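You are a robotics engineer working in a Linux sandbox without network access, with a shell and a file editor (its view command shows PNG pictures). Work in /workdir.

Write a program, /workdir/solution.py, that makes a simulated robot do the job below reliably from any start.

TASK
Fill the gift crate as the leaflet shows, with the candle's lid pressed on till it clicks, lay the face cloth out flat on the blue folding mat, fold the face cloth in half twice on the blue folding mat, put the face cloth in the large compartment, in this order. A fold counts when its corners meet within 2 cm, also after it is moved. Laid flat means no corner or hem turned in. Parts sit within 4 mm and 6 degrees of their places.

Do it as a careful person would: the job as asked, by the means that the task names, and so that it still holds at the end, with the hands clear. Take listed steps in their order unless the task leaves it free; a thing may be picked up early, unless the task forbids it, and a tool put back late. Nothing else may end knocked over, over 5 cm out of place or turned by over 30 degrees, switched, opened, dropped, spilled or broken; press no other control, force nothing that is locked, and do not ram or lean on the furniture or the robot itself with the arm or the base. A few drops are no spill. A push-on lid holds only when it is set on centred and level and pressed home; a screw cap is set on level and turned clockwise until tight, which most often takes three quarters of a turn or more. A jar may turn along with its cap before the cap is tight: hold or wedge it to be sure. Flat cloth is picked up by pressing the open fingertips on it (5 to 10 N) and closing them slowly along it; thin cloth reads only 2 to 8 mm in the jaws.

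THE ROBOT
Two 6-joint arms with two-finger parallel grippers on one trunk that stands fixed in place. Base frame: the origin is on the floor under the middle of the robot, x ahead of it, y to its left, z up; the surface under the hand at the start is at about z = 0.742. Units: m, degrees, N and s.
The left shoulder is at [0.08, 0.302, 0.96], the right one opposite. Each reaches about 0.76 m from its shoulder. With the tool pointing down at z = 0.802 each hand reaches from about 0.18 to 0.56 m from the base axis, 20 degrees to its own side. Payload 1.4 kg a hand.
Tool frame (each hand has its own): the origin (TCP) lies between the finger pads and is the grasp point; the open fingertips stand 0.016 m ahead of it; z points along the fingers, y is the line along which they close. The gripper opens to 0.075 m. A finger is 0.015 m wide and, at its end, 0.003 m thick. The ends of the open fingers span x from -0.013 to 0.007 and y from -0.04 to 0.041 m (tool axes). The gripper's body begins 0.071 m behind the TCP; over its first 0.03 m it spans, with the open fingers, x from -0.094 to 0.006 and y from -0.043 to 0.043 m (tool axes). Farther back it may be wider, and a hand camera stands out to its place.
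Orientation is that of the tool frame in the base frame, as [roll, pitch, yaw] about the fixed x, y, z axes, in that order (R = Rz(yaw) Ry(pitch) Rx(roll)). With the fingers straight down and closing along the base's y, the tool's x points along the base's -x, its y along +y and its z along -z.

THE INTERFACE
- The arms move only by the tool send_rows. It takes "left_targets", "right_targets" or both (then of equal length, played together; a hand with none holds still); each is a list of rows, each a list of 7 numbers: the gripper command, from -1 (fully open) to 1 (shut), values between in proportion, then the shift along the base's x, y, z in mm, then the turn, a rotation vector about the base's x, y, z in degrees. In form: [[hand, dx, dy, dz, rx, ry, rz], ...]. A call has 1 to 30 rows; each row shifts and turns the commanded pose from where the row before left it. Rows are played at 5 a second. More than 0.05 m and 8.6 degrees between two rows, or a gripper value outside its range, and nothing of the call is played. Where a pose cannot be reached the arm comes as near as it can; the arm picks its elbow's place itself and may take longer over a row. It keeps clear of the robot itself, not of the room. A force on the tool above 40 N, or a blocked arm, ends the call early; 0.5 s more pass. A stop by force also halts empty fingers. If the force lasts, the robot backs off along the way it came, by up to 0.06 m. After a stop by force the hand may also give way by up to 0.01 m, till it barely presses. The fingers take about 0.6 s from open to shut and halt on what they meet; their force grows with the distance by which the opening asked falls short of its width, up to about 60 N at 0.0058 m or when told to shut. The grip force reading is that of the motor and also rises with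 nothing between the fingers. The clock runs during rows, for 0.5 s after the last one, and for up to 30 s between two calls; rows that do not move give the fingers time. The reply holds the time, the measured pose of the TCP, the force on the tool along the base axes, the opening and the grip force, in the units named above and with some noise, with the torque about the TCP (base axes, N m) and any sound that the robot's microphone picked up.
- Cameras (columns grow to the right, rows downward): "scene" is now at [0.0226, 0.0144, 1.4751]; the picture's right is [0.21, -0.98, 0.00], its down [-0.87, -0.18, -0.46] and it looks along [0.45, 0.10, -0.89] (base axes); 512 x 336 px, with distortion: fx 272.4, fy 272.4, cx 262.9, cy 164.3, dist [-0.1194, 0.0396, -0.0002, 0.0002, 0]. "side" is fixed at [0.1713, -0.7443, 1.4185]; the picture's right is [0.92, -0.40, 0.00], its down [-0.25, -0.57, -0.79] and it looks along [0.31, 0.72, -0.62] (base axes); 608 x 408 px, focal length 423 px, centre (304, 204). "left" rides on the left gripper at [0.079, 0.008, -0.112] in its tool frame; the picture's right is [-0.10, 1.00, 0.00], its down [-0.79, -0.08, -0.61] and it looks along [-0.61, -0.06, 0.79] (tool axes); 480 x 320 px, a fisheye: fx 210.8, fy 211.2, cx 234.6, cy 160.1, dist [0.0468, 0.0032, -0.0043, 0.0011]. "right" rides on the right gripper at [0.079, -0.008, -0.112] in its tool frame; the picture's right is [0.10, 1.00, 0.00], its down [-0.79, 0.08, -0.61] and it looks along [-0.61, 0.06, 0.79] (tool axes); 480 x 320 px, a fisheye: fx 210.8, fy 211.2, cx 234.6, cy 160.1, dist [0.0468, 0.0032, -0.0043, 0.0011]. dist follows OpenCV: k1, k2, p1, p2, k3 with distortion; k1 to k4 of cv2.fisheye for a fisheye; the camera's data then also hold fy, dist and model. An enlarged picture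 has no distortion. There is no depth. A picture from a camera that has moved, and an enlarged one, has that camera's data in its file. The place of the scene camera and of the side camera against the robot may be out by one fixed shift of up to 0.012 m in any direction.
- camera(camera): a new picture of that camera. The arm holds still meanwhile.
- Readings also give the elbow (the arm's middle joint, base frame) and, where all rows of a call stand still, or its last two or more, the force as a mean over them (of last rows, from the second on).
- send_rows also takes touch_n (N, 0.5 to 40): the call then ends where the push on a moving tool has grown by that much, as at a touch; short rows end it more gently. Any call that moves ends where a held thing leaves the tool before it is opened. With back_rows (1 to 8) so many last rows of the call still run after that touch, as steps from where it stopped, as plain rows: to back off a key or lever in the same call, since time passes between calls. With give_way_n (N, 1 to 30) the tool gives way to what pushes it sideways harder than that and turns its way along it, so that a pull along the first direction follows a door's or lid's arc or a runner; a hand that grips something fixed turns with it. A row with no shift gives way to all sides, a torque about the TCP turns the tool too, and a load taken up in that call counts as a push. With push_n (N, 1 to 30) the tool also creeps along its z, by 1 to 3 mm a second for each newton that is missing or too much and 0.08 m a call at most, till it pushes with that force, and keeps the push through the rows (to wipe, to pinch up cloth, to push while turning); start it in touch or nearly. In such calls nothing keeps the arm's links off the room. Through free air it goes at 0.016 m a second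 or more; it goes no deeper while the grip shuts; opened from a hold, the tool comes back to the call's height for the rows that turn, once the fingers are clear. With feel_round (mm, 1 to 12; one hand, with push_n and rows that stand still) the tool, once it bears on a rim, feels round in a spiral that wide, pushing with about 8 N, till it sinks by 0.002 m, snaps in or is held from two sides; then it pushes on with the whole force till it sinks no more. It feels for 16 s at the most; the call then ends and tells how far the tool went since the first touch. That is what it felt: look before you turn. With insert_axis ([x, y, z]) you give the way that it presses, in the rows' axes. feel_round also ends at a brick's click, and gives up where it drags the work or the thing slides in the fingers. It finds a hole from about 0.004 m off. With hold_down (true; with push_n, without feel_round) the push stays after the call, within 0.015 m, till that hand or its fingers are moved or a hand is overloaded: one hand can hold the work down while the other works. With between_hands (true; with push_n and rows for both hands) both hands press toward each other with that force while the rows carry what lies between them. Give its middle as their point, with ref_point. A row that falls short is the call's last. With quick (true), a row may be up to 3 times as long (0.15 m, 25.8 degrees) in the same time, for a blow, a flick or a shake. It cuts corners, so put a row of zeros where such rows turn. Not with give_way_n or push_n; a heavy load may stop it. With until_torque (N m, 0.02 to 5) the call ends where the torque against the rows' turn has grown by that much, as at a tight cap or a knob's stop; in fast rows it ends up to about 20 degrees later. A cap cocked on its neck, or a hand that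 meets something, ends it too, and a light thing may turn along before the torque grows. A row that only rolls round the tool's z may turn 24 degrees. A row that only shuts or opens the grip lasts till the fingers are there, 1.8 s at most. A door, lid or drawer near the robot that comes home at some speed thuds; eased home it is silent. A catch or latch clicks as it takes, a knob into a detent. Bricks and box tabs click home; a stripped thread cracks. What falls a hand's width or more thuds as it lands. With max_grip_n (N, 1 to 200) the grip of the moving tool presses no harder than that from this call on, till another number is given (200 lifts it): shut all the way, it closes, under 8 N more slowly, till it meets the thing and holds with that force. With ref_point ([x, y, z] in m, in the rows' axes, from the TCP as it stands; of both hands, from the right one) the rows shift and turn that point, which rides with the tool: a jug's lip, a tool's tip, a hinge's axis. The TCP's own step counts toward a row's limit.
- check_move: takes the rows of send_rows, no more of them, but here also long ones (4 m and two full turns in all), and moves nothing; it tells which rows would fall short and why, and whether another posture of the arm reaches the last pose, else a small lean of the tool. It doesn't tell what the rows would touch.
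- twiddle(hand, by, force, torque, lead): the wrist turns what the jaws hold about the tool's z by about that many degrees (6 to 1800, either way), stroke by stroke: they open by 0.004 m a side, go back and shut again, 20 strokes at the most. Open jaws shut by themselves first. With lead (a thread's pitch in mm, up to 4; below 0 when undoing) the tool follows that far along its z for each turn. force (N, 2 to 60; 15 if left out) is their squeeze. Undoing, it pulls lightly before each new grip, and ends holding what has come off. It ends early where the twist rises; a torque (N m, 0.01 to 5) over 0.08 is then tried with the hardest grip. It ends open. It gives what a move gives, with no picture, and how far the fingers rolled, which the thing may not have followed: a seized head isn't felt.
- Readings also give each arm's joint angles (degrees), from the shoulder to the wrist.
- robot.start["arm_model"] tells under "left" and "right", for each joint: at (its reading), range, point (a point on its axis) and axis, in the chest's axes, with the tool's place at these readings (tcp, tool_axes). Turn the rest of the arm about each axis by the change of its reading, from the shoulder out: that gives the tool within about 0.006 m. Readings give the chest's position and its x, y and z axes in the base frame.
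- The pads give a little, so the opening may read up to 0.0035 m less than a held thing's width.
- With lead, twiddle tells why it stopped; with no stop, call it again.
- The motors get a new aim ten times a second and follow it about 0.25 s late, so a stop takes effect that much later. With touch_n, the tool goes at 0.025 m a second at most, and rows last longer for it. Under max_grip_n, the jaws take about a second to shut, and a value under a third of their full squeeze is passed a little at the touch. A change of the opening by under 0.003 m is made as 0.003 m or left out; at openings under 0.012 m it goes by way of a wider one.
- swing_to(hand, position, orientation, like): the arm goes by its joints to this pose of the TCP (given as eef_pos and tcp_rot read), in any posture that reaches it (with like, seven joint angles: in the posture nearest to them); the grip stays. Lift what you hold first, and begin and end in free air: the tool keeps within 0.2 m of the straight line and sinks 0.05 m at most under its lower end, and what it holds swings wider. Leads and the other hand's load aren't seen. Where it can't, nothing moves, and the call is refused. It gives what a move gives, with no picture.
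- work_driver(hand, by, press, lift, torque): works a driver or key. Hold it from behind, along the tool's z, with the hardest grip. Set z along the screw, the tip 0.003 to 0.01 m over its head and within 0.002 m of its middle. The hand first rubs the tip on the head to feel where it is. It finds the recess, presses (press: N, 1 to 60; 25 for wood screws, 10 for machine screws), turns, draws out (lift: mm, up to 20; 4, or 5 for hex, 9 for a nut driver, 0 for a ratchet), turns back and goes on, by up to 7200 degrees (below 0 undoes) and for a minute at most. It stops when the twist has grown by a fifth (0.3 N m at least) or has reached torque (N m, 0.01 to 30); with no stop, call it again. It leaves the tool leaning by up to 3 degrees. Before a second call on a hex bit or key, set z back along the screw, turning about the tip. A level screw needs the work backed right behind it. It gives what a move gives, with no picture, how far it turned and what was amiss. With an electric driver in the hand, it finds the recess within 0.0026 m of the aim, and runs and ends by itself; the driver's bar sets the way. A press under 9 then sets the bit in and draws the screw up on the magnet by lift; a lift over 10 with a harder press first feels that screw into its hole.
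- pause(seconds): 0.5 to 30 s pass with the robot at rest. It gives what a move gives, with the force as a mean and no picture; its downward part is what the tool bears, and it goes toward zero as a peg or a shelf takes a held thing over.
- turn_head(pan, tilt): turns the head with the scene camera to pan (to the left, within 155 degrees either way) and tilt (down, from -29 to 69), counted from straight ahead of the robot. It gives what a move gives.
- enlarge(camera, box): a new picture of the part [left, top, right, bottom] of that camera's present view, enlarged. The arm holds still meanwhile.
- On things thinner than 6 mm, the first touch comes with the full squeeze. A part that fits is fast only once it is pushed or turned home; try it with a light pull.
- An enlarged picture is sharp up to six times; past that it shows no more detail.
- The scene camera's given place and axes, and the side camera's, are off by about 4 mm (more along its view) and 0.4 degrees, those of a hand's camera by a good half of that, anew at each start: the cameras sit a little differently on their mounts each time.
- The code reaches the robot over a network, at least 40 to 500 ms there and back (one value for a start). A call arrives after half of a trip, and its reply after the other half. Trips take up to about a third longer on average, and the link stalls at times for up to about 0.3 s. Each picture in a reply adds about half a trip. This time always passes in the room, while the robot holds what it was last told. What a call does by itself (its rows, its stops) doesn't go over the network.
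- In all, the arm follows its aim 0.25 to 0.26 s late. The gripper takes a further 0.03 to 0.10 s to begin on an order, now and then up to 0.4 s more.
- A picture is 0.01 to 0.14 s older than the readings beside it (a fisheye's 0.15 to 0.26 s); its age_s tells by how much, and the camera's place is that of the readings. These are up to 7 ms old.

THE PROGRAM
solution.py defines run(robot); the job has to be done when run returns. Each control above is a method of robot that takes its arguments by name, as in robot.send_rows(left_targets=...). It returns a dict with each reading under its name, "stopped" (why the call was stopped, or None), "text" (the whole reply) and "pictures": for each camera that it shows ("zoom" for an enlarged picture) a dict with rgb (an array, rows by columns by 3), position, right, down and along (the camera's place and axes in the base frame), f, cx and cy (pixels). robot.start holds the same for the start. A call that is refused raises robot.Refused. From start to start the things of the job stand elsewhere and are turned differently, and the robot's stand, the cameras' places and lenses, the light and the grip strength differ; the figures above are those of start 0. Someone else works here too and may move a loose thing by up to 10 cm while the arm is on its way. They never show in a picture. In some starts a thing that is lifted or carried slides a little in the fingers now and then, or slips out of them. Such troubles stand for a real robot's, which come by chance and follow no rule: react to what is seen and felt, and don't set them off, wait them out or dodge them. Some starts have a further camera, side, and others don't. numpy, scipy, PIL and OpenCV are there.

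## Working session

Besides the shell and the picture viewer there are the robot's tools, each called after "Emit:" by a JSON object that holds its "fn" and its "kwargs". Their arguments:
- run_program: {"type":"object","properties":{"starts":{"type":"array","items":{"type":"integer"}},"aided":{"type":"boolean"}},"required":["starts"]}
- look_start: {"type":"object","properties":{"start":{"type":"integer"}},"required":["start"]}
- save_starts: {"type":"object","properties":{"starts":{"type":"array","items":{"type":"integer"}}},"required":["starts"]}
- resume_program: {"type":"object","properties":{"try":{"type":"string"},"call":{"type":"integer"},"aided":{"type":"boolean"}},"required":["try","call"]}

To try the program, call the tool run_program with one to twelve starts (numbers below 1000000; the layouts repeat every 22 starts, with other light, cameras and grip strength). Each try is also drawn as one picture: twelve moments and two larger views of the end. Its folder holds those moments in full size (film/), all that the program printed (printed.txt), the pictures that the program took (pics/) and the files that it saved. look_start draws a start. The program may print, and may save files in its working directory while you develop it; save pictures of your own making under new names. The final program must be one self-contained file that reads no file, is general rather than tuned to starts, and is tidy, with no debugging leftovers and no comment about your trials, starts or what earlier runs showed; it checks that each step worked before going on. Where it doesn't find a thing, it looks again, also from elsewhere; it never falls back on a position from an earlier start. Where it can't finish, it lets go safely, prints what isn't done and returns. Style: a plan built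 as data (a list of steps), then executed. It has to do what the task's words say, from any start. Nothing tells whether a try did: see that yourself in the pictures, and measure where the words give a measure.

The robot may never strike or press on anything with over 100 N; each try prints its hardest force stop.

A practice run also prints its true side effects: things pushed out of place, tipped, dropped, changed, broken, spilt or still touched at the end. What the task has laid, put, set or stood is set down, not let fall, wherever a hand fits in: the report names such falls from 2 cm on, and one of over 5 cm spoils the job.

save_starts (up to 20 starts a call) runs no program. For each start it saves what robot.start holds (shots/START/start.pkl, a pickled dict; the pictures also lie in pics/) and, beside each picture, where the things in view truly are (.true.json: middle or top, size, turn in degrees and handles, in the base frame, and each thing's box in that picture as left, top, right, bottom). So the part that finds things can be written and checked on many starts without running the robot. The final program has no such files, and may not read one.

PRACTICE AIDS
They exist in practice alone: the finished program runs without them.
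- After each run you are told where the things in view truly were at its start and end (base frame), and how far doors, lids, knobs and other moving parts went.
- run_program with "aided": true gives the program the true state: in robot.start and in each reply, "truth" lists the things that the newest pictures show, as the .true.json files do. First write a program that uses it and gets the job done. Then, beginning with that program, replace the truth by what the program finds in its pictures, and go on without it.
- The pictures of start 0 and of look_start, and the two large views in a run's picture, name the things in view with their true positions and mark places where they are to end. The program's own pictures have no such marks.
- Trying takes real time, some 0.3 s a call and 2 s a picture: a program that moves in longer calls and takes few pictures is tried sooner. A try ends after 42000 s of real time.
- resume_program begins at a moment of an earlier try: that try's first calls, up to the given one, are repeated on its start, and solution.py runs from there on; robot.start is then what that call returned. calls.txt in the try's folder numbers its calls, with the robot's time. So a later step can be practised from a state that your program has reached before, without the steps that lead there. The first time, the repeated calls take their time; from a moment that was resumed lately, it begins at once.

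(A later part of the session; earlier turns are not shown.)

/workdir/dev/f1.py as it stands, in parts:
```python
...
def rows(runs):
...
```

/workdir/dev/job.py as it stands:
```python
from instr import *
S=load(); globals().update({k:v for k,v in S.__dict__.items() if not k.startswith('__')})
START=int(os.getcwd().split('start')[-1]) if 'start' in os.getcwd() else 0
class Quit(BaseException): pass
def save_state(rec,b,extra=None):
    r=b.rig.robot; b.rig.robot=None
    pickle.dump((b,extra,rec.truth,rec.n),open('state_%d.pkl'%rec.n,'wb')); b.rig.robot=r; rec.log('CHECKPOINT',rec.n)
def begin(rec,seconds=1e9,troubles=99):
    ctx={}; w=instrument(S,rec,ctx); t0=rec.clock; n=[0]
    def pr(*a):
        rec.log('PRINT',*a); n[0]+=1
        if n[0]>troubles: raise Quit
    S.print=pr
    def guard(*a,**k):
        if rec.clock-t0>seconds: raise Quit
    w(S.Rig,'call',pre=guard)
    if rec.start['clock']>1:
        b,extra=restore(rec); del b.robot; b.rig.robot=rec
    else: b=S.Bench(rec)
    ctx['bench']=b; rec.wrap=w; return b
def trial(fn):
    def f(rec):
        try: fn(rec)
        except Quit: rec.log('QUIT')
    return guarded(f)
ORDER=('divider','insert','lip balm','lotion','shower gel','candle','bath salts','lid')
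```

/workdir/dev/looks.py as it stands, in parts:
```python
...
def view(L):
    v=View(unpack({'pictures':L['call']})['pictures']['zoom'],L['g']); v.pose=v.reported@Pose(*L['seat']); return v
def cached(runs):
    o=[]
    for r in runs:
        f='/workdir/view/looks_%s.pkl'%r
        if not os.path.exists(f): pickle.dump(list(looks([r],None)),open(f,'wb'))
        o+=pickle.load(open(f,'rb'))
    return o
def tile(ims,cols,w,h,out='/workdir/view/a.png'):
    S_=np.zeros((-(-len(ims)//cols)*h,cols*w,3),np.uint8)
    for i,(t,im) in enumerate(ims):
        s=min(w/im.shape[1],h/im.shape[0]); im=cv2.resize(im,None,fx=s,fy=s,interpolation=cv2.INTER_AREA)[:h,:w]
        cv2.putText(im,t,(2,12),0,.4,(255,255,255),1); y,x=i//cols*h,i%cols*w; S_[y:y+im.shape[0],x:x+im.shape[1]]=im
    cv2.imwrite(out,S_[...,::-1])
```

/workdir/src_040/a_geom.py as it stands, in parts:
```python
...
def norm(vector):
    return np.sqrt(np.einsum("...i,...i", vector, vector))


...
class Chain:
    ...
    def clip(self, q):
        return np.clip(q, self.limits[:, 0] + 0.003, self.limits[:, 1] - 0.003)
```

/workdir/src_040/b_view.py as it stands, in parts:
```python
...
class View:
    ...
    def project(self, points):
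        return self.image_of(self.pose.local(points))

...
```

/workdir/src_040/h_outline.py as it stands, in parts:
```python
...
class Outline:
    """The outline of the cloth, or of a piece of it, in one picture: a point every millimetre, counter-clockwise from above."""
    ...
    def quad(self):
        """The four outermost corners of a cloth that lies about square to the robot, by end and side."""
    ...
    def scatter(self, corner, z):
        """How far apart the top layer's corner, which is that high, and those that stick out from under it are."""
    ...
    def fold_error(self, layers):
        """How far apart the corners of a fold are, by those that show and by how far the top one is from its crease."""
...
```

```bash
cd /workdir && cat dev/clothlog.py dev/var.py; cat dev/sum.sh
```

```text
from job import *
def log_cloth(rec,b,peek=True):
    w=rec.wrap; log=rec.log; mm=lambda v:(np.asarray(v)*1000).round().astype(int).tolist(); of=open('outlines.pkl','wb')
    def say(tag):
        t=rec.truth['face cloth']; log(' CLOTH',tag,mm(np.array(t['own_corners'])-rec.truth['blue folding mat']['top']),'top',round(1000*(t['top_z']-.742)),'open',t['lies_open'])
    def looked(o,f,layers=1):
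        o=f.outline; say('look'); q=o.quad(); pickle.dump((rec.n,o.points,b.rig.gains['scene'],(b.rig.head_seat.p,b.rig.head_seat.R),(b.mat.p,b.mat.R)),of); of.flush()
        log('  quad',[mm(b.mat.local(q[k].point)[:2]) for k in(('near','left'),('near','right'),('far','right'),('far','left'))],'area %.2f'%o.openness,'corners',[(*mm(b.mat.local(c.point)[:2]),round(float(c.flaw),1)) for c in o.corners if c.flaw<3.5])
    w(S.Folder,'look',post=looked)
    def desc(s):
        def att(T):
            y=T.R[:,1]*np.sign(s.poses[0].R[:,1]@-s.nip.inward); return '%d/%d/%d'%(bearing(y),np.degrees(np.arcsin(y[2])),np.degrees(np.arctan2(-T.R[2,0],-T.R[2,2])))
        return '%s %.1f %s %s > %s %s'%(s.arm.hand[0],s.cost,mm(b.mat.local(s.nip.anchor)[:2]),att(s.poses[0]),mm(b.mat.local(s.poses[-1](TIP))),att(s.poses[-1])) if s.cost<np.inf else s.arm.hand[0]+' NO@%d'%(len(s.poses)-1)
    w(S.Folder,'perform',pre=lambda f,ss,**k:log('PERFORM',' | '.join(map(desc,ss))))
    w(S.Outline,'shift_in',post=lambda r,*a:log('  shift',None if r is None else mm(r[:2])))
    def hands(tag,pic):
        def f(*a,**k):
            ss=[x for x in a if isinstance(x,(tuple,list))][-1]
            log('  '+tag,' | '.join('%s o %.1f F %s tip %s'%(s.arm.hand[0],s.arm.opening*1000,s.arm.force.round(),mm(b.mat.local(s.arm.pose(TIP)))) for s in ss))
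            if pic and peek:
                for s in ss: b.rig.look(s.arm.hand,s.arm.pose(TIP),pic)
                say(tag)
        return f
    w(S.Folder,'pinch',post=hands('pinched',.06)); w(S.Folder,'carry',post=hands('carried',.08))
    w(S.Folder,'line_up',post=hands('lined',.09)); w(S.Folder,'let_go',post=hands('released',.1))
    return say
"""corner offsets from the bottom corner after each step: D C B"""
import re,glob,sys,numpy as np
def nums(s): return [float(x) for x in re.findall(r'-?\d+\.?\d*',s)]
for d in sorted(glob.glob('/workdir/runs/%s_start*'%sys.argv[1])):
    tag='';order=None;out=[]
    for l in open(d+'/log.txt'):
        l=re.sub(r'^\[\d+ \d+s\] *','',l).strip()
        if l.startswith(('SPREAD','FOLD','STOW','VARIANT')): tag=l[0]+''.join(l.split()[1:2]) if l!='STOW' else 'ST'
        if l.startswith('PRINT'): out.append('!'+l[6:60].replace('face cloth','').replace('Could not','')[:32])
        if l.startswith('fold_error'): out.append('e%.0f'%nums(l)[0])
        if l.startswith('CLOTH look'):
            c=np.reshape(nums(l.split('top')[0]),(4,3)); op=nums(l)[-1]
            if op>.9: order=[np.argmax(c[:,:2]@u) for u in((-1,1),(1,1),(1,-1),(-1,-1))]
            if tag=='S' or order is None: out.append('%s%.2f'%(tag,op)); continue
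            c=c[order].astype(int); f=lambda v:'(%d,%d)'%tuple(v[:2])
            out.append('| '+tag+' '+(f(c[1]-c[0])+f(c[2]-c[3]) if op>.42 else ''.join(f(x-c[0]) for x in c[1:])+'z%d/%d'%(c[0,2],c[3,2])))
    print(d[-3:],' '.join(out))
# sum.sh RUN [pattern]: one-screen digest of a batch
for d in /workdir/runs/$1_start*; do echo "== ${d##*start}: $(grep -E "${2:-PRINT|  ! |SLIDE|HOME|QUIT|Traceback|Error}" $d/log.txt | sed -E 's/HOME ([a-z ]+) \[.*/+\1/; s/(SLIDE [a-z]+).*/\1/; s/; the commanded pose is now the measured one//; s/send_rows//; s/ +/ /g' | cut -c1-130 | tr '\n' ' ')"; done
```

```bash
cd /workdir && python3 dev/story.py 043 534 535; python3 dev/story.py 034; python3 dev/story.py 035 | grep -E "^(441|444|445|451)"; cat dev/seq.py; ls runs/043_start534/pics | wc -l; ls runs/034_start418/pics | wc -l
```

```text
534 !moved !moved !moved !moved 1two:100 2F1(-23,-2)(-19,5) e20 !jaws 4top:53 5top:50 6two:76 !face cloth: out of reach 7two:76 8two:100 9F1(-18,-4)(-22,-2) e14 10F2(-19,-5)(-13,13)(0,-14) e31 12oneR:39 13one:48 14diagonal:62 !jaws 15oneR:63 16diagonal:61 !jaws 17oneR:62 !jaws 18diagonal:62 19oneR:32 20one:56 21diagonal:48 !notflat 23tip:57 !jaws

535 !der: the divider did not go in 1two:100 2F1(-3,2)(-4,10) e10 3F2(-2,4)(-6,9)(-11,2) e10 4ST(-1,7)(-2,7)(-9,0) e71 6oneR:40 7one:45 8one:48 9diagonal:53 10tip:93 11two:100 12F1(-10,2)(-16,17) e19 !jaws 14top:49 15top:75 16two:75 17two:100 18F1(-8,-1)(-9,12) e13 19F2(-6,-4)(-2,3)(5,-11) e15 20ST(2,11)(2,15)(0,-1) e12 !DONE

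418 1two1:57 2two:100 3F1(7,4)(-6,11) e16 4F2(6,6)(7,16)(8,15) X e50 5half(48,-151)(38,-185)(39,-197) 7two:31 !jaws 8oneR:35 9one:57 10diagonal:39 11oneR:39 12one:44 13tip:77 14two:100 15F1(-5,0)(-4,9) e9 16F2(-5,0)(2,5)(2,-6) e13

419 1two:100 2F1(-12,1)(-19,10) e19 3F2(-11,3)(-11,14)(-1,7) X e50 4half(-10,6)(-11,11) !slip 6two:31 !moved 7two:31 !moved 8two:31 !moved 9two:31 !moved 10two:31 !moved 11two:31 !jaws 12oneR:33 13one:43 14one:52 15diagonal:46 !jaws 16oneR:46 17diagonal:45 !jaws 18oneR:45 19diagonal:45 !jaws 20tip:45 !jaws 21tip:44 !jaws

423 1two:100 2F1(2,3)(-9,15) e17 !jaws 3F2(2,3)(-12,14) e16 4F2(5,2)(-4,14)(-7,1) e11 5ST(4,2)(-2,12)(-10,-5) X e50 !jaws 7oneR:28 !jaws 10oneR:28 !jaws 13oneR:28 !jaws 16oneR:28 !notflat !jaws 20oneR:28 !jaws 23oneR:28 !jaws 26oneR:28 !jaws 29oneR:28 !notflat !jaws

425 1two:99 2F1(1,2)(-7,8) e7 3F2(1,4)(-1,14)(0,7) X e50 4half(4,5)(5,27) 6two:44 7oneR:35 8one:54 9diagonal:38 !moved 10oneR:38 11diagonal:36 !jaws 12oneR:36 13diagonal:35 14two:96 15two:100 16F1(-4,0)(-4,7) e5 17F2(-4,0)(2,9)(3,-7) e14

426 1two:99 2F1(6,-1)(-6,7) e12 3F2(2,-2)(3,5)(6,-6) e10 4ST(6,4)(17,7)(10,-4) X e50 6oneR:53 7diagonal:46 !slip 8tip:38 !jaws 9oneR:38 10one:44 11one:40 12two:43 !jaws 13oneR:44 14one:45 15tip:80 16two:99 17F1(1,5)(-8,14) e11 18F2(2,5)(8,13)(16,7) e19 19ST(21,63)(23,66)(24,55) e37 !

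428 1two:100 2F1(2,2)(-10,12) e16 3F2(3,5)(2,17)(3,12) X e50 4half(4,-123)(-5,-119)(-7,-131) !moved 6two:26 !moved 7two:26 !moved 8two:26 !moved 9two:26 !moved 10two:26 !moved 11two:26 !jaws 12oneR:27 13one:41 !jaws 14tip:42 15two:70 16two:100 17F1(-11,2)(-19,10) e20 !jaws 19top:51 22two:51 !jaws 23oneR:51 24one:37 25one:36 26diagonal:46 !jaws

430 1two:99 2F1(-1,-3)(-5,7) e5 3F2(0,-2)(-4,4)(2,-8) X e50 4half(1,-2)(-4,18) 6two:40 !jaws 7oneR:41 8one:41 9one:49 10two:38 !jaws 11oneR:38 12one:44 13diagonal:43 14two:63 15two:100 16F1(-6,2)(-7,18) e13 17F2(-5,2)(-1,4)(9,-2) e17 18ST(2,8)(7,10)(12,-5) X e50 !jaws 20oneR:27

431 1two:100 2F1(3,4)(-10,15) e15 3F2(4,4)(-7,1)(6,-4) X e50 4half(4,4)(-2,27) 6two:40 !jaws 7oneR:41 8one:41 9one:42 10two:100 11two:100 !slip 12F1(142,-19)(275,17) 14two:100 15F1(6,4)(1,11) e12 16F2(7,4)(3,0)(1,-5) e8 17ST(5,10)(-3,4)(-14,1) X e50 !jaws 19oneR:26 !jaws 22oneR:26 !jaws 25oneR:26 !jaws 28oneR:26 !notflat

433 1two:100 2F1(2,0)(-10,9) e12 3F2(3,1)(9,6)(10,-5) X e50 4half(3,1)(97,-49)(12,-182) 6two:39 7oneR:38 8one:57 !jaws 9diagonal:57 10two:100 11F1(1,0)(-2,12) e10 12F2(1,0)(6,4)(10,-8) e13 13ST(7,7)(9,9)(6,-2) X e50 !jaws 15oneR:26 !jaws 18oneR:26 !jaws 21oneR:25 24oneR:47 25diagonal:36 !notflat !jaws 27oneR:36 28one:44 29diagonal:35

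434 1two:99 2F1(4,5)(-7,11) e10 3F2(5,5)(3,4)(11,2) X e50 4half(5,7)(-6,-65)(26,-178) 6two:39 !moved 7oneR:39 8one:53 9tip:100 10F1(5,0)(1,11) e8 11F2(5,1)(7,2)(10,-4) e14 12ST(8,3)(12,4)(7,-1) X e50 !jaws 14oneR:27 17oneR:35 18one:51 19diagonal:57 20tip:91 21two:100 22two:100 23F1(-12,-2)(-7,9) e7

435 1two1:55 2two:100 3F1(-2,-1)(-4,9) e7 4F2(-2,0)(8,6)(7,-9) e15 5ST(-6,8)(3,13)(-10,3) X e50 !jaws 7oneR:26 !jaws 10oneR:25 !jaws 13oneR:25 !jaws 16oneR:25 !notflat !jaws 20oneR:24 !jaws 23oneR:24 !jaws 26oneR:23 !jaws 29oneR:23 !notflat !jaws 33oneR:23 !moved

439 1two:100 2F1(-4,3)(-9,12) e12 3F2(-5,3)(-4,9)(0,-2) X e50 4half(-4,3)(-4,9) 6two:41 7oneR:43 8diagonal:47 !slip 9tip:45 !jaws 10oneR:45 11diagonal:53 12tip:100 13F1(-9,-2)(-5,9) e5 !jaws 14F2(-9,-2)(-7,8) e6 15F2(-9,-2)(-4,5)(-1,-10) e15 16ST(-8,9)(-4,13)(-11,-3) X e50 18oneR:47 19one:50 20tip:94

441 1two:98 2F1(-13,-1)(-19,7) e20 !jaws 4top:51 5top:42 6two:74 7two:100 8F1(-3,6)(-6,11) e10 9F2(-3,6)(1,13)(3,5) e9 10ST(4,9)(8,17)(2,4) e16 !DONE
444 !slip !slip 1two:99 2F1(4,4)(-9,9) e12 3F2(2,6)(3,15)(5,12) e19 !jaws 5oneR:26 6one:39 7one:43 8diagonal:46 9oneR:49 10one:47 11diagonal:48 !jaws 12tip:50 13two:50 !jaws 14oneR:51 15one:50 16diagonal:45 17two:76 18two:100 19F1(-5,1)(-12,8) e12
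445 !moved 1two:99 2F1(0,-5)(-6,5) e5 3F2(0,-4)(-1,-1)(-39,-162) 5two:41 !jaws 6oneR:41 7one:44 8one:42 9two:67 10two:68 11two:72 12two:99 13F1(-8,0)(-1,7) e7 14F2(-8,1)(1,14)(0,1) e16 15ST(-1,4)(10,18)(4,1) e16 !DONE
451 !slip 1two:99 2F1(4,-6)(4,7) e13 !jaws 3F2(5,-6)(6,5) e13 4F2(5,-6)(11,3)(0,-11) e20 !jaws 6oneR:27 7one:30 8one:53 9diagonal:32 10oneR:37 11one:31 12one:53 13tip:90 14two:100 15F1(-15,3)(-4,10) e7 16F2(-17,4)(-8,12)(-3,0) e15
"""seq.py RUN [starts]: every head look at the cloth, top-down, with true corners"""
from looks import *
run=sys.argv[1]; sel={a.split(':')[0]:(a.split(':')+['0-999'])[1] for a in sys.argv[2:]}; ims=[]; cnt={}
for L in cached([run]):
    s=L['d'][4:]; cnt[s]=k=cnt.get(s,-1)+1
    if s not in sel: continue
    a,b_=map(int,sel[s].split('-'))
    if not a<=k<=b_: continue
    v=view(L); mat=Pose(*L['mat']); m=mat.local(v.on_plane(v.size/2,MAT_Z)); W=208; r=np.linspace(.21,-.21,W)
    P=mat(np.stack(np.broadcast_arrays(m[0]+r[:,None],m[1]+r[None],.005),-1)); px=np.float32(v.project(P))
    im=np.uint8(np.clip(v.rgb,0,1)*255).copy()
    for q,c in zip(v.project(mat(L['c']/1000)),((255,0,0),(0,255,0),(255,255,0),(0,255,255))): cv2.circle(im,tuple(q.astype(int).tolist()),4,c,-1)
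    ims.append(('%s/%d #%d %s'%(s,k,L['n'],L['step']),cv2.remap(cv2.GaussianBlur(im,(0,0),.7),px[...,0],px[...,1],cv2.INTER_LINEAR)))
tile(ims,int(os.environ.get('C',7)),208,208)
522
198
```

```bash
cd /workdir && cat > dev/f1b.py <<'EOF'
from f1 import *
R=list(rows(sys.argv[1:])); out=[]
for c in R:
    a,b,p=c['a'],c['b'],c['p']; e=np.array([a[1]-a[0],a[2]-a[3]]); sh=[s for s in c['sh']]
    moved=(a[[0,3]]-b[[0,3]])[:,0]
    print(c['d'],'moved %4d %4d'%tuple(moved),'e %4d %4d'%tuple(e[:,0]),'y %3d %3d'%tuple(e[:,1]),'sh',sh[-2:],'carried',c['carried'][:,4].tolist(),c['carried'][:,6].tolist(),'A',a[[0,3],0].tolist())
EOF
python3 dev/f1b.py 034 035 043 | sort -k3 -n
```

```text
035_444 moved  -38   21 e    4   -9 y   4   9 sh [[-18.0, 1.0], [7.0, 2.0]] carried [-95.0, -90.0] [42.0, 46.0] A [-172.0, -118.0]
034_426 moved  -34   18 e    6   -6 y  -1   7 sh [[-15.0, 6.0], [-4.0, 7.0]] carried [-84.0, -82.0] [45.0, 45.0] A [-168.0, -122.0]
034_428 moved  -20   19 e    2  -10 y   2  12 sh [[1.0, -1.0], [15.0, 0.0]] carried [-103.0, -114.0] [44.0, 43.0] A [-158.0, -135.0]
043_532 moved  -19   12 e   -1   -1 y   2   4 sh [[-9.0, -5.0], [7.0, -3.0]] carried [-98.0, -92.0] [41.0, 43.0] A [-151.0, -125.0]
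035_454 moved  -15    8 e    5   -6 y   6  13 sh [[-9.0, 0.0], [-5.0, -1.0]] carried [-85.0, -83.0] [45.0, 43.0] A [-145.0, -127.0]
034_425 moved  -13   12 e    1   -7 y   2   8 sh [[0.0, 1.0], [7.0, 0.0]] carried [-107.0, -104.0] [45.0, 45.0] A [-155.0, -137.0]
034_434 moved  -13   11 e    4   -7 y   5  11 sh [[0.0, -4.0], [8.0, 0.0]] carried [-110.0, -107.0] [45.0, 46.0] A [-159.0, -136.0]
035_441 moved  -11   19 e  -13  -19 y  -1   7 sh [[5.0, -4.0], [13.0, 0.0]] carried [-123.0, -111.0] [48.0, 46.0] A [-167.0, -133.0]
034_430 moved  -10   14 e   -1   -5 y  -3   7 sh [[-18.0, -3.0], [-8.0, -4.0]] carried [-81.0, -77.0] [45.0, 44.0] A [-144.0, -124.0]
035_442 moved  -10    6 e    6  -10 y   0  12 sh [[0.0, 6.0], [3.0, 4.0]] carried [-98.0, -92.0] [44.0, 45.0] A [-154.0, -140.0]
035_459 moved  -10   12 e    1  -13 y   5   9 sh [[5.0, -1.0], [7.0, -2.0]] carried [-111.0, -97.0] [47.0, 47.0] A [-158.0, -128.0]
035_460 moved  -10   20 e   -2   -5 y   2   8 sh [[-13.0, 14.0], [-15.0, 16.0]] carried [-72.0, -61.0] [43.0, 46.0] A [-145.0, -113.0]
034_419 moved   -9   12 e  -12  -19 y   1  10 sh [[-1.0, -1.0], [11.0, 0.0]] carried [-103.0, -109.0] [46.0, 45.0] A [-146.0, -138.0]
034_433 moved   -9   16 e    2  -10 y   0   9 sh [[-9.0, -2.0], [-5.0, 0.0]] carried [-83.0, -86.0] [47.0, 45.0] A [-144.0, -130.0]
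043_534 moved   -9    6 e  -23  -19 y  -2   5 sh [[4.0, 5.0], [4.0, 6.0]] carried [-112.0, -117.0] [45.0, 46.0] A [-152.0, -154.0]
043_530 moved   -8   10 e    2   -8 y  -2   8 sh [[3.0, 0.0], [9.0, 0.0]] carried [-104.0, -98.0] [46.0, 44.0] A [-150.0, -135.0]
043_529 moved   -6   14 e   -3   -8 y   2  10 sh [[3.0, -4.0], [10.0, -1.0]] carried [-117.0, -108.0] [43.0, 46.0] A [-157.0, -135.0]
043_537 moved   -6   18 e    0   -6 y   1  10 sh [[2.0, -3.0], [13.0, -1.0]] carried [-108.0, -107.0] [46.0, 44.0] A [-149.0, -130.0]
035_443 moved   -5   10 e    1   -1 y  -3   5 sh [[-8.0, 3.0], [-11.0, 2.0]] carried [-79.0, -73.0] [48.0, 49.0] A [-138.0, -125.0]
035_449 moved   -5   13 e    0   -7 y   0   8 sh [[5.0, -3.0], [8.0, -1.0]] carried [-106.0, -105.0] [46.0, 44.0] A [-144.0, -132.0]
043_535 moved   -4    9 e   -3   -4 y   2  10 sh [[5.0, 2.0], [4.0, 1.0]] carried [-94.0, -101.0] [48.0, 42.0] A [-145.0, -142.0]
043_536 moved   -3    8 e    1   -6 y   1   8 sh [[-7.0, 0.0], [-10.0, 0.0]] carried [-85.0, -75.0] [47.0, 45.0] A [-138.0, -125.0]
034_431 moved   -2    4 e    3  -10 y   4  15 sh [[9.0, 4.0], [4.0, 0.0]] carried [-109.0, -114.0] [43.0, 41.0] A [-155.0, -157.0]
035_441 moved   -2    6 e   -3   -6 y   6  11 sh [[5.0, 0.0], [3.0, 3.0]] carried [-127.0, -106.0] [45.0, 45.0] A [-162.0, -141.0]
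034_434 moved   -1    6 e    5    1 y   0  11 sh [[4.0, -4.0], [3.0, 1.0]] carried [-100.0, -107.0] [44.0, 43.0] A [-142.0, -148.0]
035_446 moved    0   11 e    4   -5 y   0  11 sh [[8.0, 1.0], [4.0, 2.0]] carried [-100.0, -98.0] [45.0, 42.0] A [-139.0, -135.0]
043_538 moved    2   16 e  -12  -16 y  -3   4 sh [[7.0, -5.0], [14.0, -2.0]] carried [-110.0, -107.0] [43.0, 44.0] A [-139.0, -131.0]
034_434 moved    3    8 e  -12   -7 y  -2   9 sh [[8.0, -5.0], [8.0, 0.0]] carried [-111.0, -101.0] [45.0, 46.0] A [-147.0, -135.0]
043_535 moved    4    7 e  -10  -16 y   2  17 sh [[6.0, 0.0], [4.0, -1.0]] carried [-105.0, -112.0] [49.0, 47.0] A [-142.0, -155.0]
034_428 moved    5    7 e  -11  -19 y   2  10 sh [[7.0, 0.0], [10.0, 3.0]] carried [-113.0, -103.0] [44.0, 47.0] A [-146.0, -141.0]
034_425 moved    6   10 e   -4   -4 y   0   7 sh [[10.0, -3.0], [10.0, 3.0]] carried [-116.0, -102.0] [47.0, 45.0] A [-148.0, -135.0]
034_433 moved    6   11 e    1   -2 y   0  12 sh [[-4.0, -1.0], [-8.0, 0.0]] carried [-83.0, -73.0] [45.0, 48.0] A [-130.0, -124.0]
034_431 moved    8    2 e    6    1 y   4  11 sh [[8.0, 5.0], [0.0, 2.0]] carried [-115.0, -101.0] [42.0, 44.0] A [-158.0, -153.0]
034_439 moved    8    4 e   -9   -5 y  -2   9 sh [[7.0, -7.0], [3.0, -3.0]] carried [-86.0, -87.0] [44.0, 45.0] A [-111.0, -126.0]
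043_540 moved    8   12 e  -10  -12 y   0   8 sh [[-6.0, -1.0], [-9.0, -1.0]] carried [-81.0, -72.0] [44.0, 46.0] A [-127.0, -121.0]
034_439 moved    9    4 e   -4   -9 y   3  12 sh [[11.0, 3.0], [3.0, 5.0]] carried [-95.0, -112.0] [47.0, 44.0] A [-122.0, -152.0]
043_535 moved   11    6 e   -8   -9 y  -1  12 sh [[9.0, 2.0], [4.0, 4.0]] carried [-117.0, -107.0] [49.0, 45.0] A [-148.0, -149.0]
034_426 moved   12   26 e    1   -8 y   5  14 sh [[-11.0, -4.0], [-8.0, -3.0]] carried [-80.0, -68.0] [46.0, 46.0] A [-137.0, -114.0]
043_531 moved   16   10 e  -13   -5 y  -3   6 sh [[-8.0, 6.0], [-17.0, 6.0]] carried [-82.0, -69.0] [47.0, 45.0] A [-125.0, -125.0]
035_444 moved   20   21 e   -5  -12 y   1   8 sh [[-2.0, 2.0], [-7.0, 4.0]] carried [-91.0, -79.0] [44.0, 44.0] A [-134.0, -126.0]
034_435 moved   21   27 e   -2   -4 y  -1   9 sh [[-8.0, 1.0], [-13.0, 3.0]] carried [-85.0, -58.0] [43.0, 45.0] A [-139.0, -110.0]
043_534 moved   26  -17 e  -18  -22 y  -4  -2 sh [[16.0, 5.0], [-6.0, 6.0]] carried [-117.0, -99.0] [45.0, 45.0] A [-132.0, -160.0]
034_430 moved   27   25 e   -6   -7 y   2  18 sh [[-6.0, -1.0], [-8.0, -1.0]] carried [-79.0, -78.0] [45.0, 46.0] A [-121.0, -126.0]
035_445 moved   29   38 e   -8   -1 y   0   7 sh [[-14.0, -2.0], [-8.0, -1.0]] carried [-34.0, -45.0] [46.0, 45.0] A [-81.0, -98.0]
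034_418 moved   37   71 e    7   -6 y   4  11 sh [[-13.0, 9.0], [-6.0, 11.0]] carried [-17.0, -22.0] [44.0, 42.0] A [-87.0, -65.0]
043_539 moved   46   80 e    5   -3 y   3   9 sh [[-13.0, -3.0], [0.0, 0.0]] carried [-16.0, -15.0] [41.0, 43.0] A [-88.0, -58.0]
034_423 moved   48   59 e    2   -9 y   3  15 sh [[-13.0, 0.0], [-10.0, 1.0]] carried [-29.0, -26.0] [47.0, 42.0] A [-86.0, -76.0]
035_451 moved   58   69 e    4    4 y  -6   7 sh [[-7.0, 4.0], [-14.0, 6.0]] carried [-19.0, -12.0] [43.0, 45.0] A [-76.0, -71.0]
043_533 moved   58   64 e   -2   -6 y  -5   2 sh [[-2.0, 16.0], [-11.0, 15.0]] carried [-33.0, -22.0] [47.0, 43.0] A [-82.0, -72.0]
035_445 moved   61   65 e    0   -6 y  -5   5 sh [[1.0, 17.0], [-14.0, 17.0]] carried [-31.0, -21.0] [45.0, 44.0] A [-82.0, -74.0]
035_451 moved   74   73 e  -15   -4 y   3  10 sh [[7.0, 19.0], [-7.0, 17.0]] carried [-22.0, -32.0] [45.0, 44.0] A [-59.0, -80.0]
034_418 moved   96   90 e   -5   -4 y   0   9 sh [[1.0, 8.0], [-14.0, 10.0]] carried [-14.0, -7.0] [44.0, 44.0] A [-58.0, -61.0]
```

```bash
cd /workdir && grep -n "CLOTH look\|fold_error\|quad" runs/043_start535/log.txt | head -20 | cut -c1-250; cat dev/looks.py
```

```text
705:[348 579s]  CLOTH look [[-81, 381, 1], [-162, 325, 1], [-153, 173, 1], [-10, 346, 2]] top 57 open 0.33
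706:[348 579s]   quad [[-146, 418], [-152, 174], [-53, 205], [-11, 348]] area 0.33 corners [(-10, 347, 0.1), (-128, 424, 3.2), (-146, 418, 3.2), (-170, 275, 2.8), (-152, 174, 0.1), (-51, 208, 2.4)]
719:[364 616s]  CLOTH look [[-141, 148, 3], [-151, -129, 4], [121, -140, 12], [130, 123, 13]] top 13 open 1.0
720:[364 616s]   quad [[-139, 148], [-150, -128], [126, -141], [136, 124]] area 1.00 corners [(136, 124, 0.1), (-139, 148, 0.1), (-150, -128, 0.1), (126, -141, 0.1)]
736:[382 656s]  CLOTH look [[-145, 150, 3], [-142, -127, 3], [-146, -117, 12], [-148, 152, 10]] top 16 open 0.52
737:[382 656s]   quad [[-143, 153], [-141, -126], [-4, -128], [-7, 150]] area 0.51 corners [(-7, 150, 0.0), (-144, 153, 0.0), (-141, -126, 0.0), (-4, -128, 0.1)]
738:[382 656s]   fold_error 10.3
751:[397 688s]  CLOTH look [[-145, 140, 3], [-156, 142, 24], [-151, 149, 14], [-147, 144, 8]] top 32 open 0.28
752:[397 688s]   quad [[-147, 150], [-145, 7], [-3, 19], [-11, 151]] area 0.26 corners [(-11, 151, 0.0), (-147, 151, 0.3), (-145, 7, 0.6), (-3, 19, 2.0)]
753:[397 688s]   fold_error 10.0
764:[410 716s]  CLOTH look [[-90, -224, 7], [-99, -224, 22], [-92, -217, 17], [-91, -217, 11]] top 38 open 0.25
765:[410 716s]   quad [[-88, -218], [-96, -361], [47, -363], [55, -237]] area 0.27 corners [(55, -237, 0.5), (-88, -218, 0.0), (-96, -361, 1.4), (47, -363, 1.8)]
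766:[410 716s]   fold_error 70.9
773:[414 718s]  CLOTH look [[-90, -224, 7], [-99, -224, 22], [-92, -217, 17], [-91, -217, 11]] top 38 open 0.25
774:[414 718s]   quad [[-86, -220], [-94, -364], [52, -365], [59, -238]] area 0.27 corners [(59, -238, 0.5), (-85, -220, 0.0), (-93, -365, 1.4), (52, -365, 1.6)]
784:[427 756s]  CLOTH look [[-60, 73, 3], [-83, -70, 3], [-3, 128, 8], [-75, 173, 3]] top 51 open 0.4
785:[427 756s]   quad [[-74, 173], [-80, -72], [16, -74], [56, 138]] area 0.41 corners [(-74, 173, 0.9), (-81, -71, 0.2)]
795:[440 787s]  CLOTH look [[37, 178, 1], [-85, 80, 3], [-11, -24, 3], [-56, -71, 20]] top 40 open 0.45
796:[440 787s]   quad [[-117, 174], [-71, -75], [-38, -68], [38, 178]] area 0.44 corners [(38, 178, 0.6)]
806:[454 820s]  CLOTH look [[-43, -104, 3], [48, 149, 8], [-86, 272, 3], [-25, 34, 3]] top 26 open 0.48
"""all head looks at the cloth, with truth"""
from land import *
def looks(runs,steps=('SP','FO1','FO2','ST')):
    for run in runs:
      for d in dirs(run):
        try: f=open('/workdir/runs/'+d.replace('_','_start')+'/outlines.pkl','rb')
        except OSError: continue
        O={}
        while True:
            try: o=pickle.load(f); O[o[0]]=o
            except Exception: break
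        C=None
        for n,step,k,c in events(d):
            if k=='look' and n in O and (not steps or step in steps):
                C=C or calls('/workdir/runs/'+d.replace('_','_start')); _,pts,g,seat,mat=O[n]
                if 'zoom' not in C[n][2]['pictures']: continue
                yield dict(d=d,n=n,step=step,c=c,call=C[n][2]['pictures'],g=g,seat=seat,mat=mat)
def view(L):
    v=View(unpack({'pictures':L['call']})['pictures']['zoom'],L['g']); v.pose=v.reported@Pose(*L['seat']); return v
def cached(runs):
    o=[]
    for r in runs:
        f='/workdir/view/looks_%s.pkl'%r
        if not os.path.exists(f): pickle.dump(list(looks([r],None)),open(f,'wb'))
        o+=pickle.load(open(f,'rb'))
    return o
def tile(ims,cols,w,h,out='/workdir/view/a.png'):
    S_=np.zeros((-(-len(ims)//cols)*h,cols*w,3),np.uint8)
    for i,(t,im) in enumerate(ims):
        s=min(w/im.shape[1],h/im.shape[0]); im=cv2.resize(im,None,fx=s,fy=s,interpolation=cv2.INTER_AREA)[:h,:w]
        cv2.putText(im,t,(2,12),0,.4,(255,255,255),1); y,x=i//cols*h,i%cols*w; S_[y:y+im.shape[0],x:x+im.shape[1]]=im
    cv2.imwrite(out,S_[...,::-1])
```

```bash
cd /workdir && cat > dev/t2.py <<'EOF'
from looks import *
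ims=[]
for L in cached(['043']):
    if L['step']!='ST': continue
    v=view(L); o=Outline(v,MAT_Z+.008); t=o.top(); im=np.uint8(np.clip(v.rgb,0,1)*255).copy()
    for q in v.project(t.points)[::3]: cv2.circle(im,tuple(q.astype(int).tolist()),1,(0,255,0),-1)
    ims.append(('%s e%.0f'%(L['d'],1000*o.fold_error(4)),im))
tile(ims,4,380,300)
EOF
cd dev && python3 t2.py
```

```text
(no output)
```

View /workdir/view/a.png

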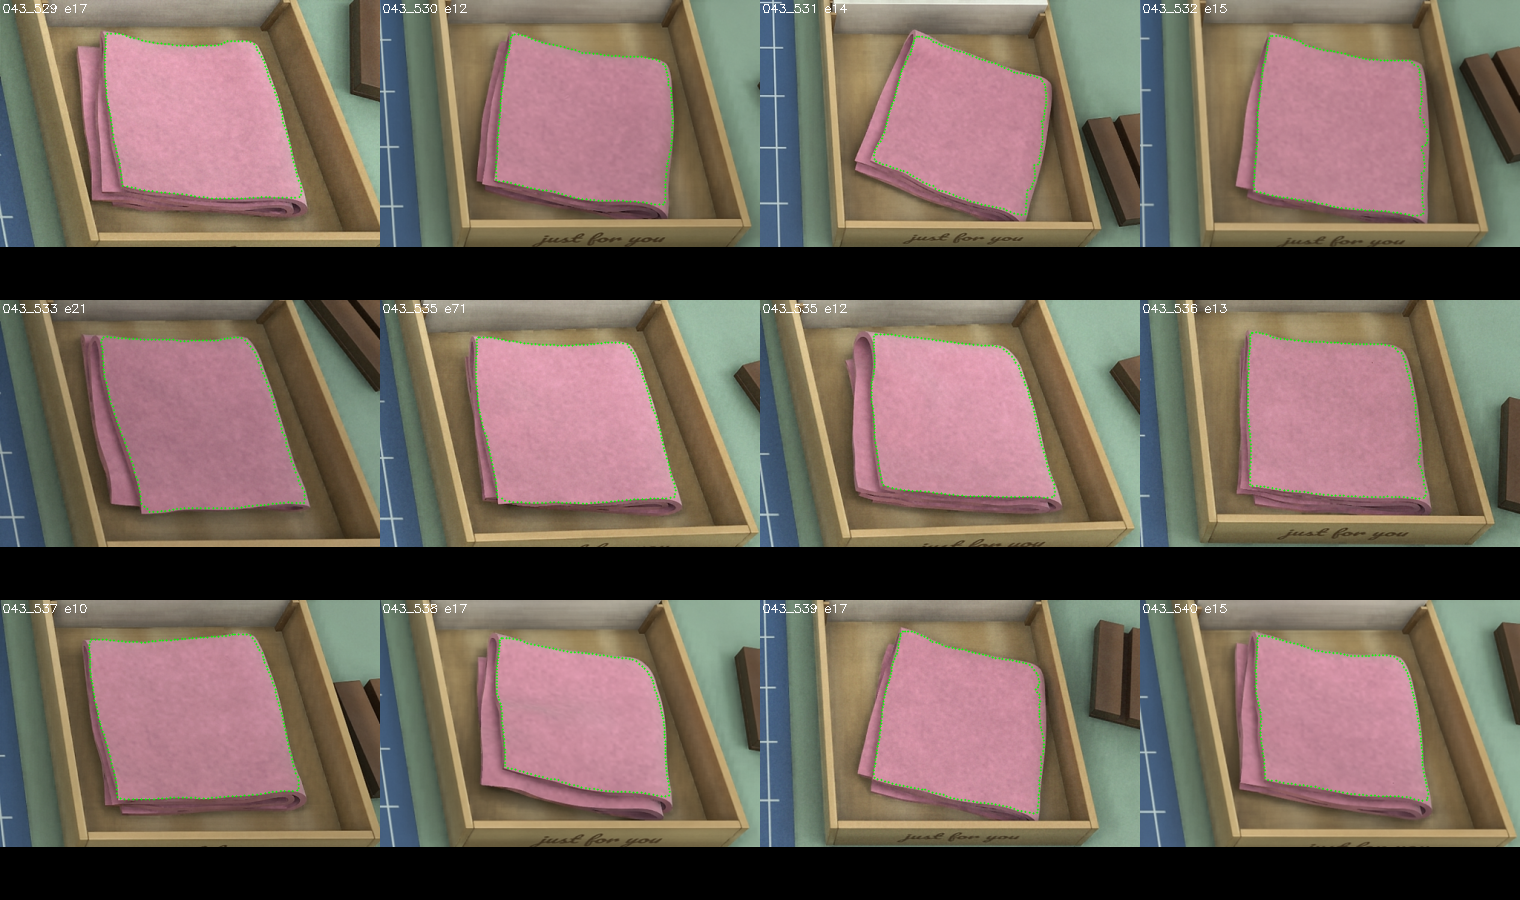

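```bash
cd /workdir && cat > dev/t3.py <<'EOF'
from looks import *
L=[L for L in cached(['043']) if L['step']=='ST' and L['d']=='043_535'][0]
v=view(L); o=Outline(v,MAT_Z+.008); t=o.top().quad(); c=t['near','left']
turning=o.turning(0,3); sharp=(turning==ndimage.maximum_filter1d(turning,5,mode='wrap'))&(turning>24+600*norm(o.points-c.point))
for i in np.flatnonzero(sharp): print(i,(1000*(o.points[i]-c.point)).round(),turning[i].round(),(o.normals[i]@c.outward).round(2),v.project(o.points[i]).round())
print(o.scatter(c,MAT_Z+.02))
EOF
cd dev && python3 t3.py
```

```text
149 [ 3.  9. -7.] 82.0 0.98 [138. 267.]
162 [-1. -2. -7.] 52.0 0.96 [160. 274.]
227 [ -6. -64.  -7.] 76.0 0.94 [274. 281.]
0.07087303529719802
```

```bash
cd /workdir && cp -r src src_043 && grep -n "lid\|PRINT" runs/043_start534/log.txt | cut -c1-210 | head -50; cat dev/pics.py; grep -n "spot(" src/*.py dev/instr.py dev/job.py dev/mock.py
```

```text
14:[23 30s]    spot lid q 0.94 err [-0.1 -0.1  0.4] lean 0.0/0
15:[23 30s]    spot lid q 0.90 err [-0.2 -0.1  0.5] lean 0.0/0
181:[98 162s]    spot lid q 0.90 err [-0.2 -0.2  0.4] lean 0.0/0
182:[98 162s]    spot lid q 0.91 err [-0.1 -0.1  0.4] lean 0.0/0
456:[237 436s] PACK lid
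457:[237 436s]  PICK lid left hd 0 tilt 45 -> hd -40 tilt 45 tip [4.6 0.  4. ] w 0.039200000000000006 final False
459:[239 442s]    track lid q 0.09 moved [ 4.8 -0.3 -2.3] 0.1° err [12.6 83.6 -1.9] lean 0.1/0
460:[239 442s] PRINT lid: the lid is no longer where it was
464:[243 450s]  FIND lid
465:[244 450s]    track lid q 0.02 moved [3.6 4.  0.2] 0.0° err [11.4 87.8  0.6] lean 0.0/0
466:[245 450s]    track lid q 0.28 moved [ 2.1 -0.5 -0.3] 0.0° err [-104.5 -501.    54.6] lean 0.0/0
467:[251 450s]    spot lid q 0.95 err [-12.7  -3.7  13.6] lean 90.0/0
468:[251 450s]    spot lid q 0.95 err [-12.7  -3.7  13.6] lean 90.0/0
469:[252 450s]    track lid q 0.77 moved [ 5.   1.5 -5.5] 6.3° err [-10.3  -3.   11.1] lean 95.6/0
470:[252 450s]    track lid q 0.58 moved [ 3.   2.  -3.8] 4.5° err [-44.8 -12.7  49.7] lean 89.6/0
471:[252 450s]    track lid q 0.53 moved [ 3.2 -0.2 -6.5] 8.9° err [-31.4 -10.8  32.1] lean 116.2/0
472:[252 450s]    track lid q 0.62 moved [-1.4  0.6  1.6] 1.3° err [-36.   -9.9  40.1] lean 91.3/0
473:[252 450s]    track lid q 0.63 moved [-1.6  0.6  1.8] 19.3° err [-36.2 -10.   40.4] lean 91.3/0
474:[252 450s]    track lid q 0.62 moved [-1.8  0.5  2.1] 1.5° err [-36.5 -10.   40.7] lean 91.4/0
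475:[252 450s]    track lid q 0.77 moved [ 2.3  0.7 -2.7] 0.2° err [-10.6  -3.1  11.4] lean 95.6/0
476:[252 450s]    track lid q 0.77 moved [ 2.3 -0.4 -2.5] 5.5° err [-10.4  -3.1  11.2] lean 95.6/0
477:[252 450s]    track lid q 0.76 moved [ 2.3 -0.4 -2.5] 5.1° err [-10.4  -3.   11.2] lean 95.6/0
478:[252 450s]    track lid q 0.78 moved [ 2.4 -0.4 -2.5] 5.4° err [-10.4  -3.1  11.2] lean 95.6/0
479:[252 450s]    track lid q 0.78 moved [ 2.6 -0.4 -2.3] 6.1° err [-10.5  -3.1  11.3] lean 95.6/0
480:[252 450s]    track lid q 0.54 moved [-2.8 -0.8  3.8] 1.7° err [-18.7  -6.7  18.2] lean 117.5/0
481:[252 450s]    track lid q 0.76 moved [ 0.5  0.1 -0.5] 0.6° err [-12.5  -3.7  13.6] lean 95.1/0
482:[252 450s]    track lid q 0.76 moved [ 0.5  0.1 -0.5] 0.4° err [-12.5  -3.7  13.5] lean 95.1/0
483:[252 450s]    track lid q 0.76 moved [ 0.5  0.1 -0.5] 0.6° err [-12.5  -3.7  13.6] lean 95.1/0
484:[252 450s]    track lid q 0.76 moved [ 0.5  0.1 -0.5] 0.6° err [-12.5  -3.7  13.5] lean 95.1/0
485:[252 450s]    track lid q 0.76 moved [ 0.3  0.1 -0.3] 0.0° err [-12.2  -3.6  13.2] lean 95.2/0
486:[253 450s]    track lid q 0.77 moved [ 4.6  1.5 -5.1] 6.6° err [-10.7  -3.1  11.5] lean 95.5/0
487:[253 450s]    track lid q 0.66 moved [-0.8 -1.7  1.6] 4.9° err [-48.6 -16.4  55.2] lean 89.3/0
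488:[253 450s]    track lid q 0.50 moved [-4.1 -1.   2.4] 8.7° err [-38.7 -11.6  40.9] lean 102.8/0
489:[253 450s]    track lid q 0.60 moved [ 0.6  1.1 -0.7] 2.2° err [-34.   -9.5  37.8] lean 91.3/0
490:[253 450s]    track lid q 0.59 moved [-3.4  0.1  4. ] 19.1° err [-38.1 -10.5  42.5] lean 91.0/0
491:[253 450s]    track lid q 0.58 moved [-2.5  0.3  2.9] 1.4° err [-37.1 -10.2  41.5] lean 91.3/0
492:[253 450s]    track lid q 0.77 moved [ 2.2  0.7 -2.4] 0.3° err [-10.8  -3.1  11.6] lean 95.5/0
493:[253 450s]    track lid q 0.76 moved [ 1.4  2.  -2.1] 6.3° err [-10.7  -3.1  11.5] lean 95.5/0
494:[253 450s]    track lid q 0.77 moved [ 2.1 -0.3 -2.2] 4.7° err [-10.7  -3.1  11.5] lean 95.5/0
495:[253 450s]    track lid q 0.78 moved [ 2.1 -0.5 -2.2] 5.3° err [-10.6  -3.1  11.4] lean 95.5/0
496:[253 450s]    track lid q 0.77 moved [ 1.9 -0.5 -2.1] 5.0° err [-10.7  -3.1  11.5] lean 95.4/0
497:[253 450s]    track lid q 0.77 moved [ 4.3  1.1 -2.3] 7.8° err [-11.3  -3.3  12.2] lean 95.4/0
498:[253 450s]    track lid q 0.77 moved [ 0.5  0.1 -0.5] 0.7° err [-12.5  -3.7  13.6] lean 95.1/0
499:[253 450s]    track lid q 0.76 moved [ 0.4  0.1 -0.5] 0.5° err [-12.6  -3.7  13.6] lean 95.1/0
500:[253 450s]    track lid q 0.77 moved [ 0.5  0.1 -0.5] 0.9° err [-12.5  -3.7  13.5] lean 95.1/0
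501:[253 450s]    track lid q 0.77 moved [ 0.5  0.1 -0.5] 0.5° err [-12.5  -3.7  13.6] lean 95.1/0
502:[253 450s]    track lid q 0.77 moved [ 0.3  0.1 -0.3] 0.0° err [-12.3  -3.6  13.3] lean 95.1/0
503:[253 450s]  PICK lid left hd 17 tilt 40 -> hd -42 tilt 45 tip [6.5 0.  4. ] w 0.039200000000000006 final False
505:[255 463s]    track lid q 0.29 moved [-3.2 -3.3  3.7] 2.2° err [-15.4  -7.   16.9] lean 96.3/0
506:[255 463s] PRINT lid: the lid is no longer where it was
"""a Bench rebuilt from the pictures of a run without calls.pkl"""
from job import *
import json
def pic(d,n):
    f=glob.glob('/workdir/runs/%s/pics/%03d_*.png'%(d,n))[0] if isinstance(n,int) else '/workdir/runs/%s/pics/%s.png'%(d,n)
    return {**json.load(open(f[:-3]+'json')),'rgb':cv2.imread(f)[...,::-1].copy()}
class Stub:
    Refused=RuntimeError
    def __init__(s,d): s.d=d; s.q=[3,4]; s.start=pickle.load(open('/workdir/shots/%d/start.pkl'%(int(d.split('start')[1])%22),'rb'))
    def __getattr__(s,name):
        def f(**k):
            if name in('camera','enlarge'): p=pic(s.d,s.q.pop(0)); return {'pictures':{'zoom':p,k['camera']:p}}
            return {'stopped':None,'text':''}
        return f
def bench_of(d):
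    r=Stub(d); b=Bench(r); b.find_mat(); return b,r
src/c_parts.py:368:def spot(view, part, others, upright):
src/f_bench.py:144:        rough = [spot(view, part, others, upright=part.name == "crate") for view in views]
src/f_bench.py:172:                     if not self.accept(part, best_of(spot(view, part, self.things(), upright=True) for view in views), SURE)]
dev/instr.py:22:    def spot(view,part,others,upright):
```

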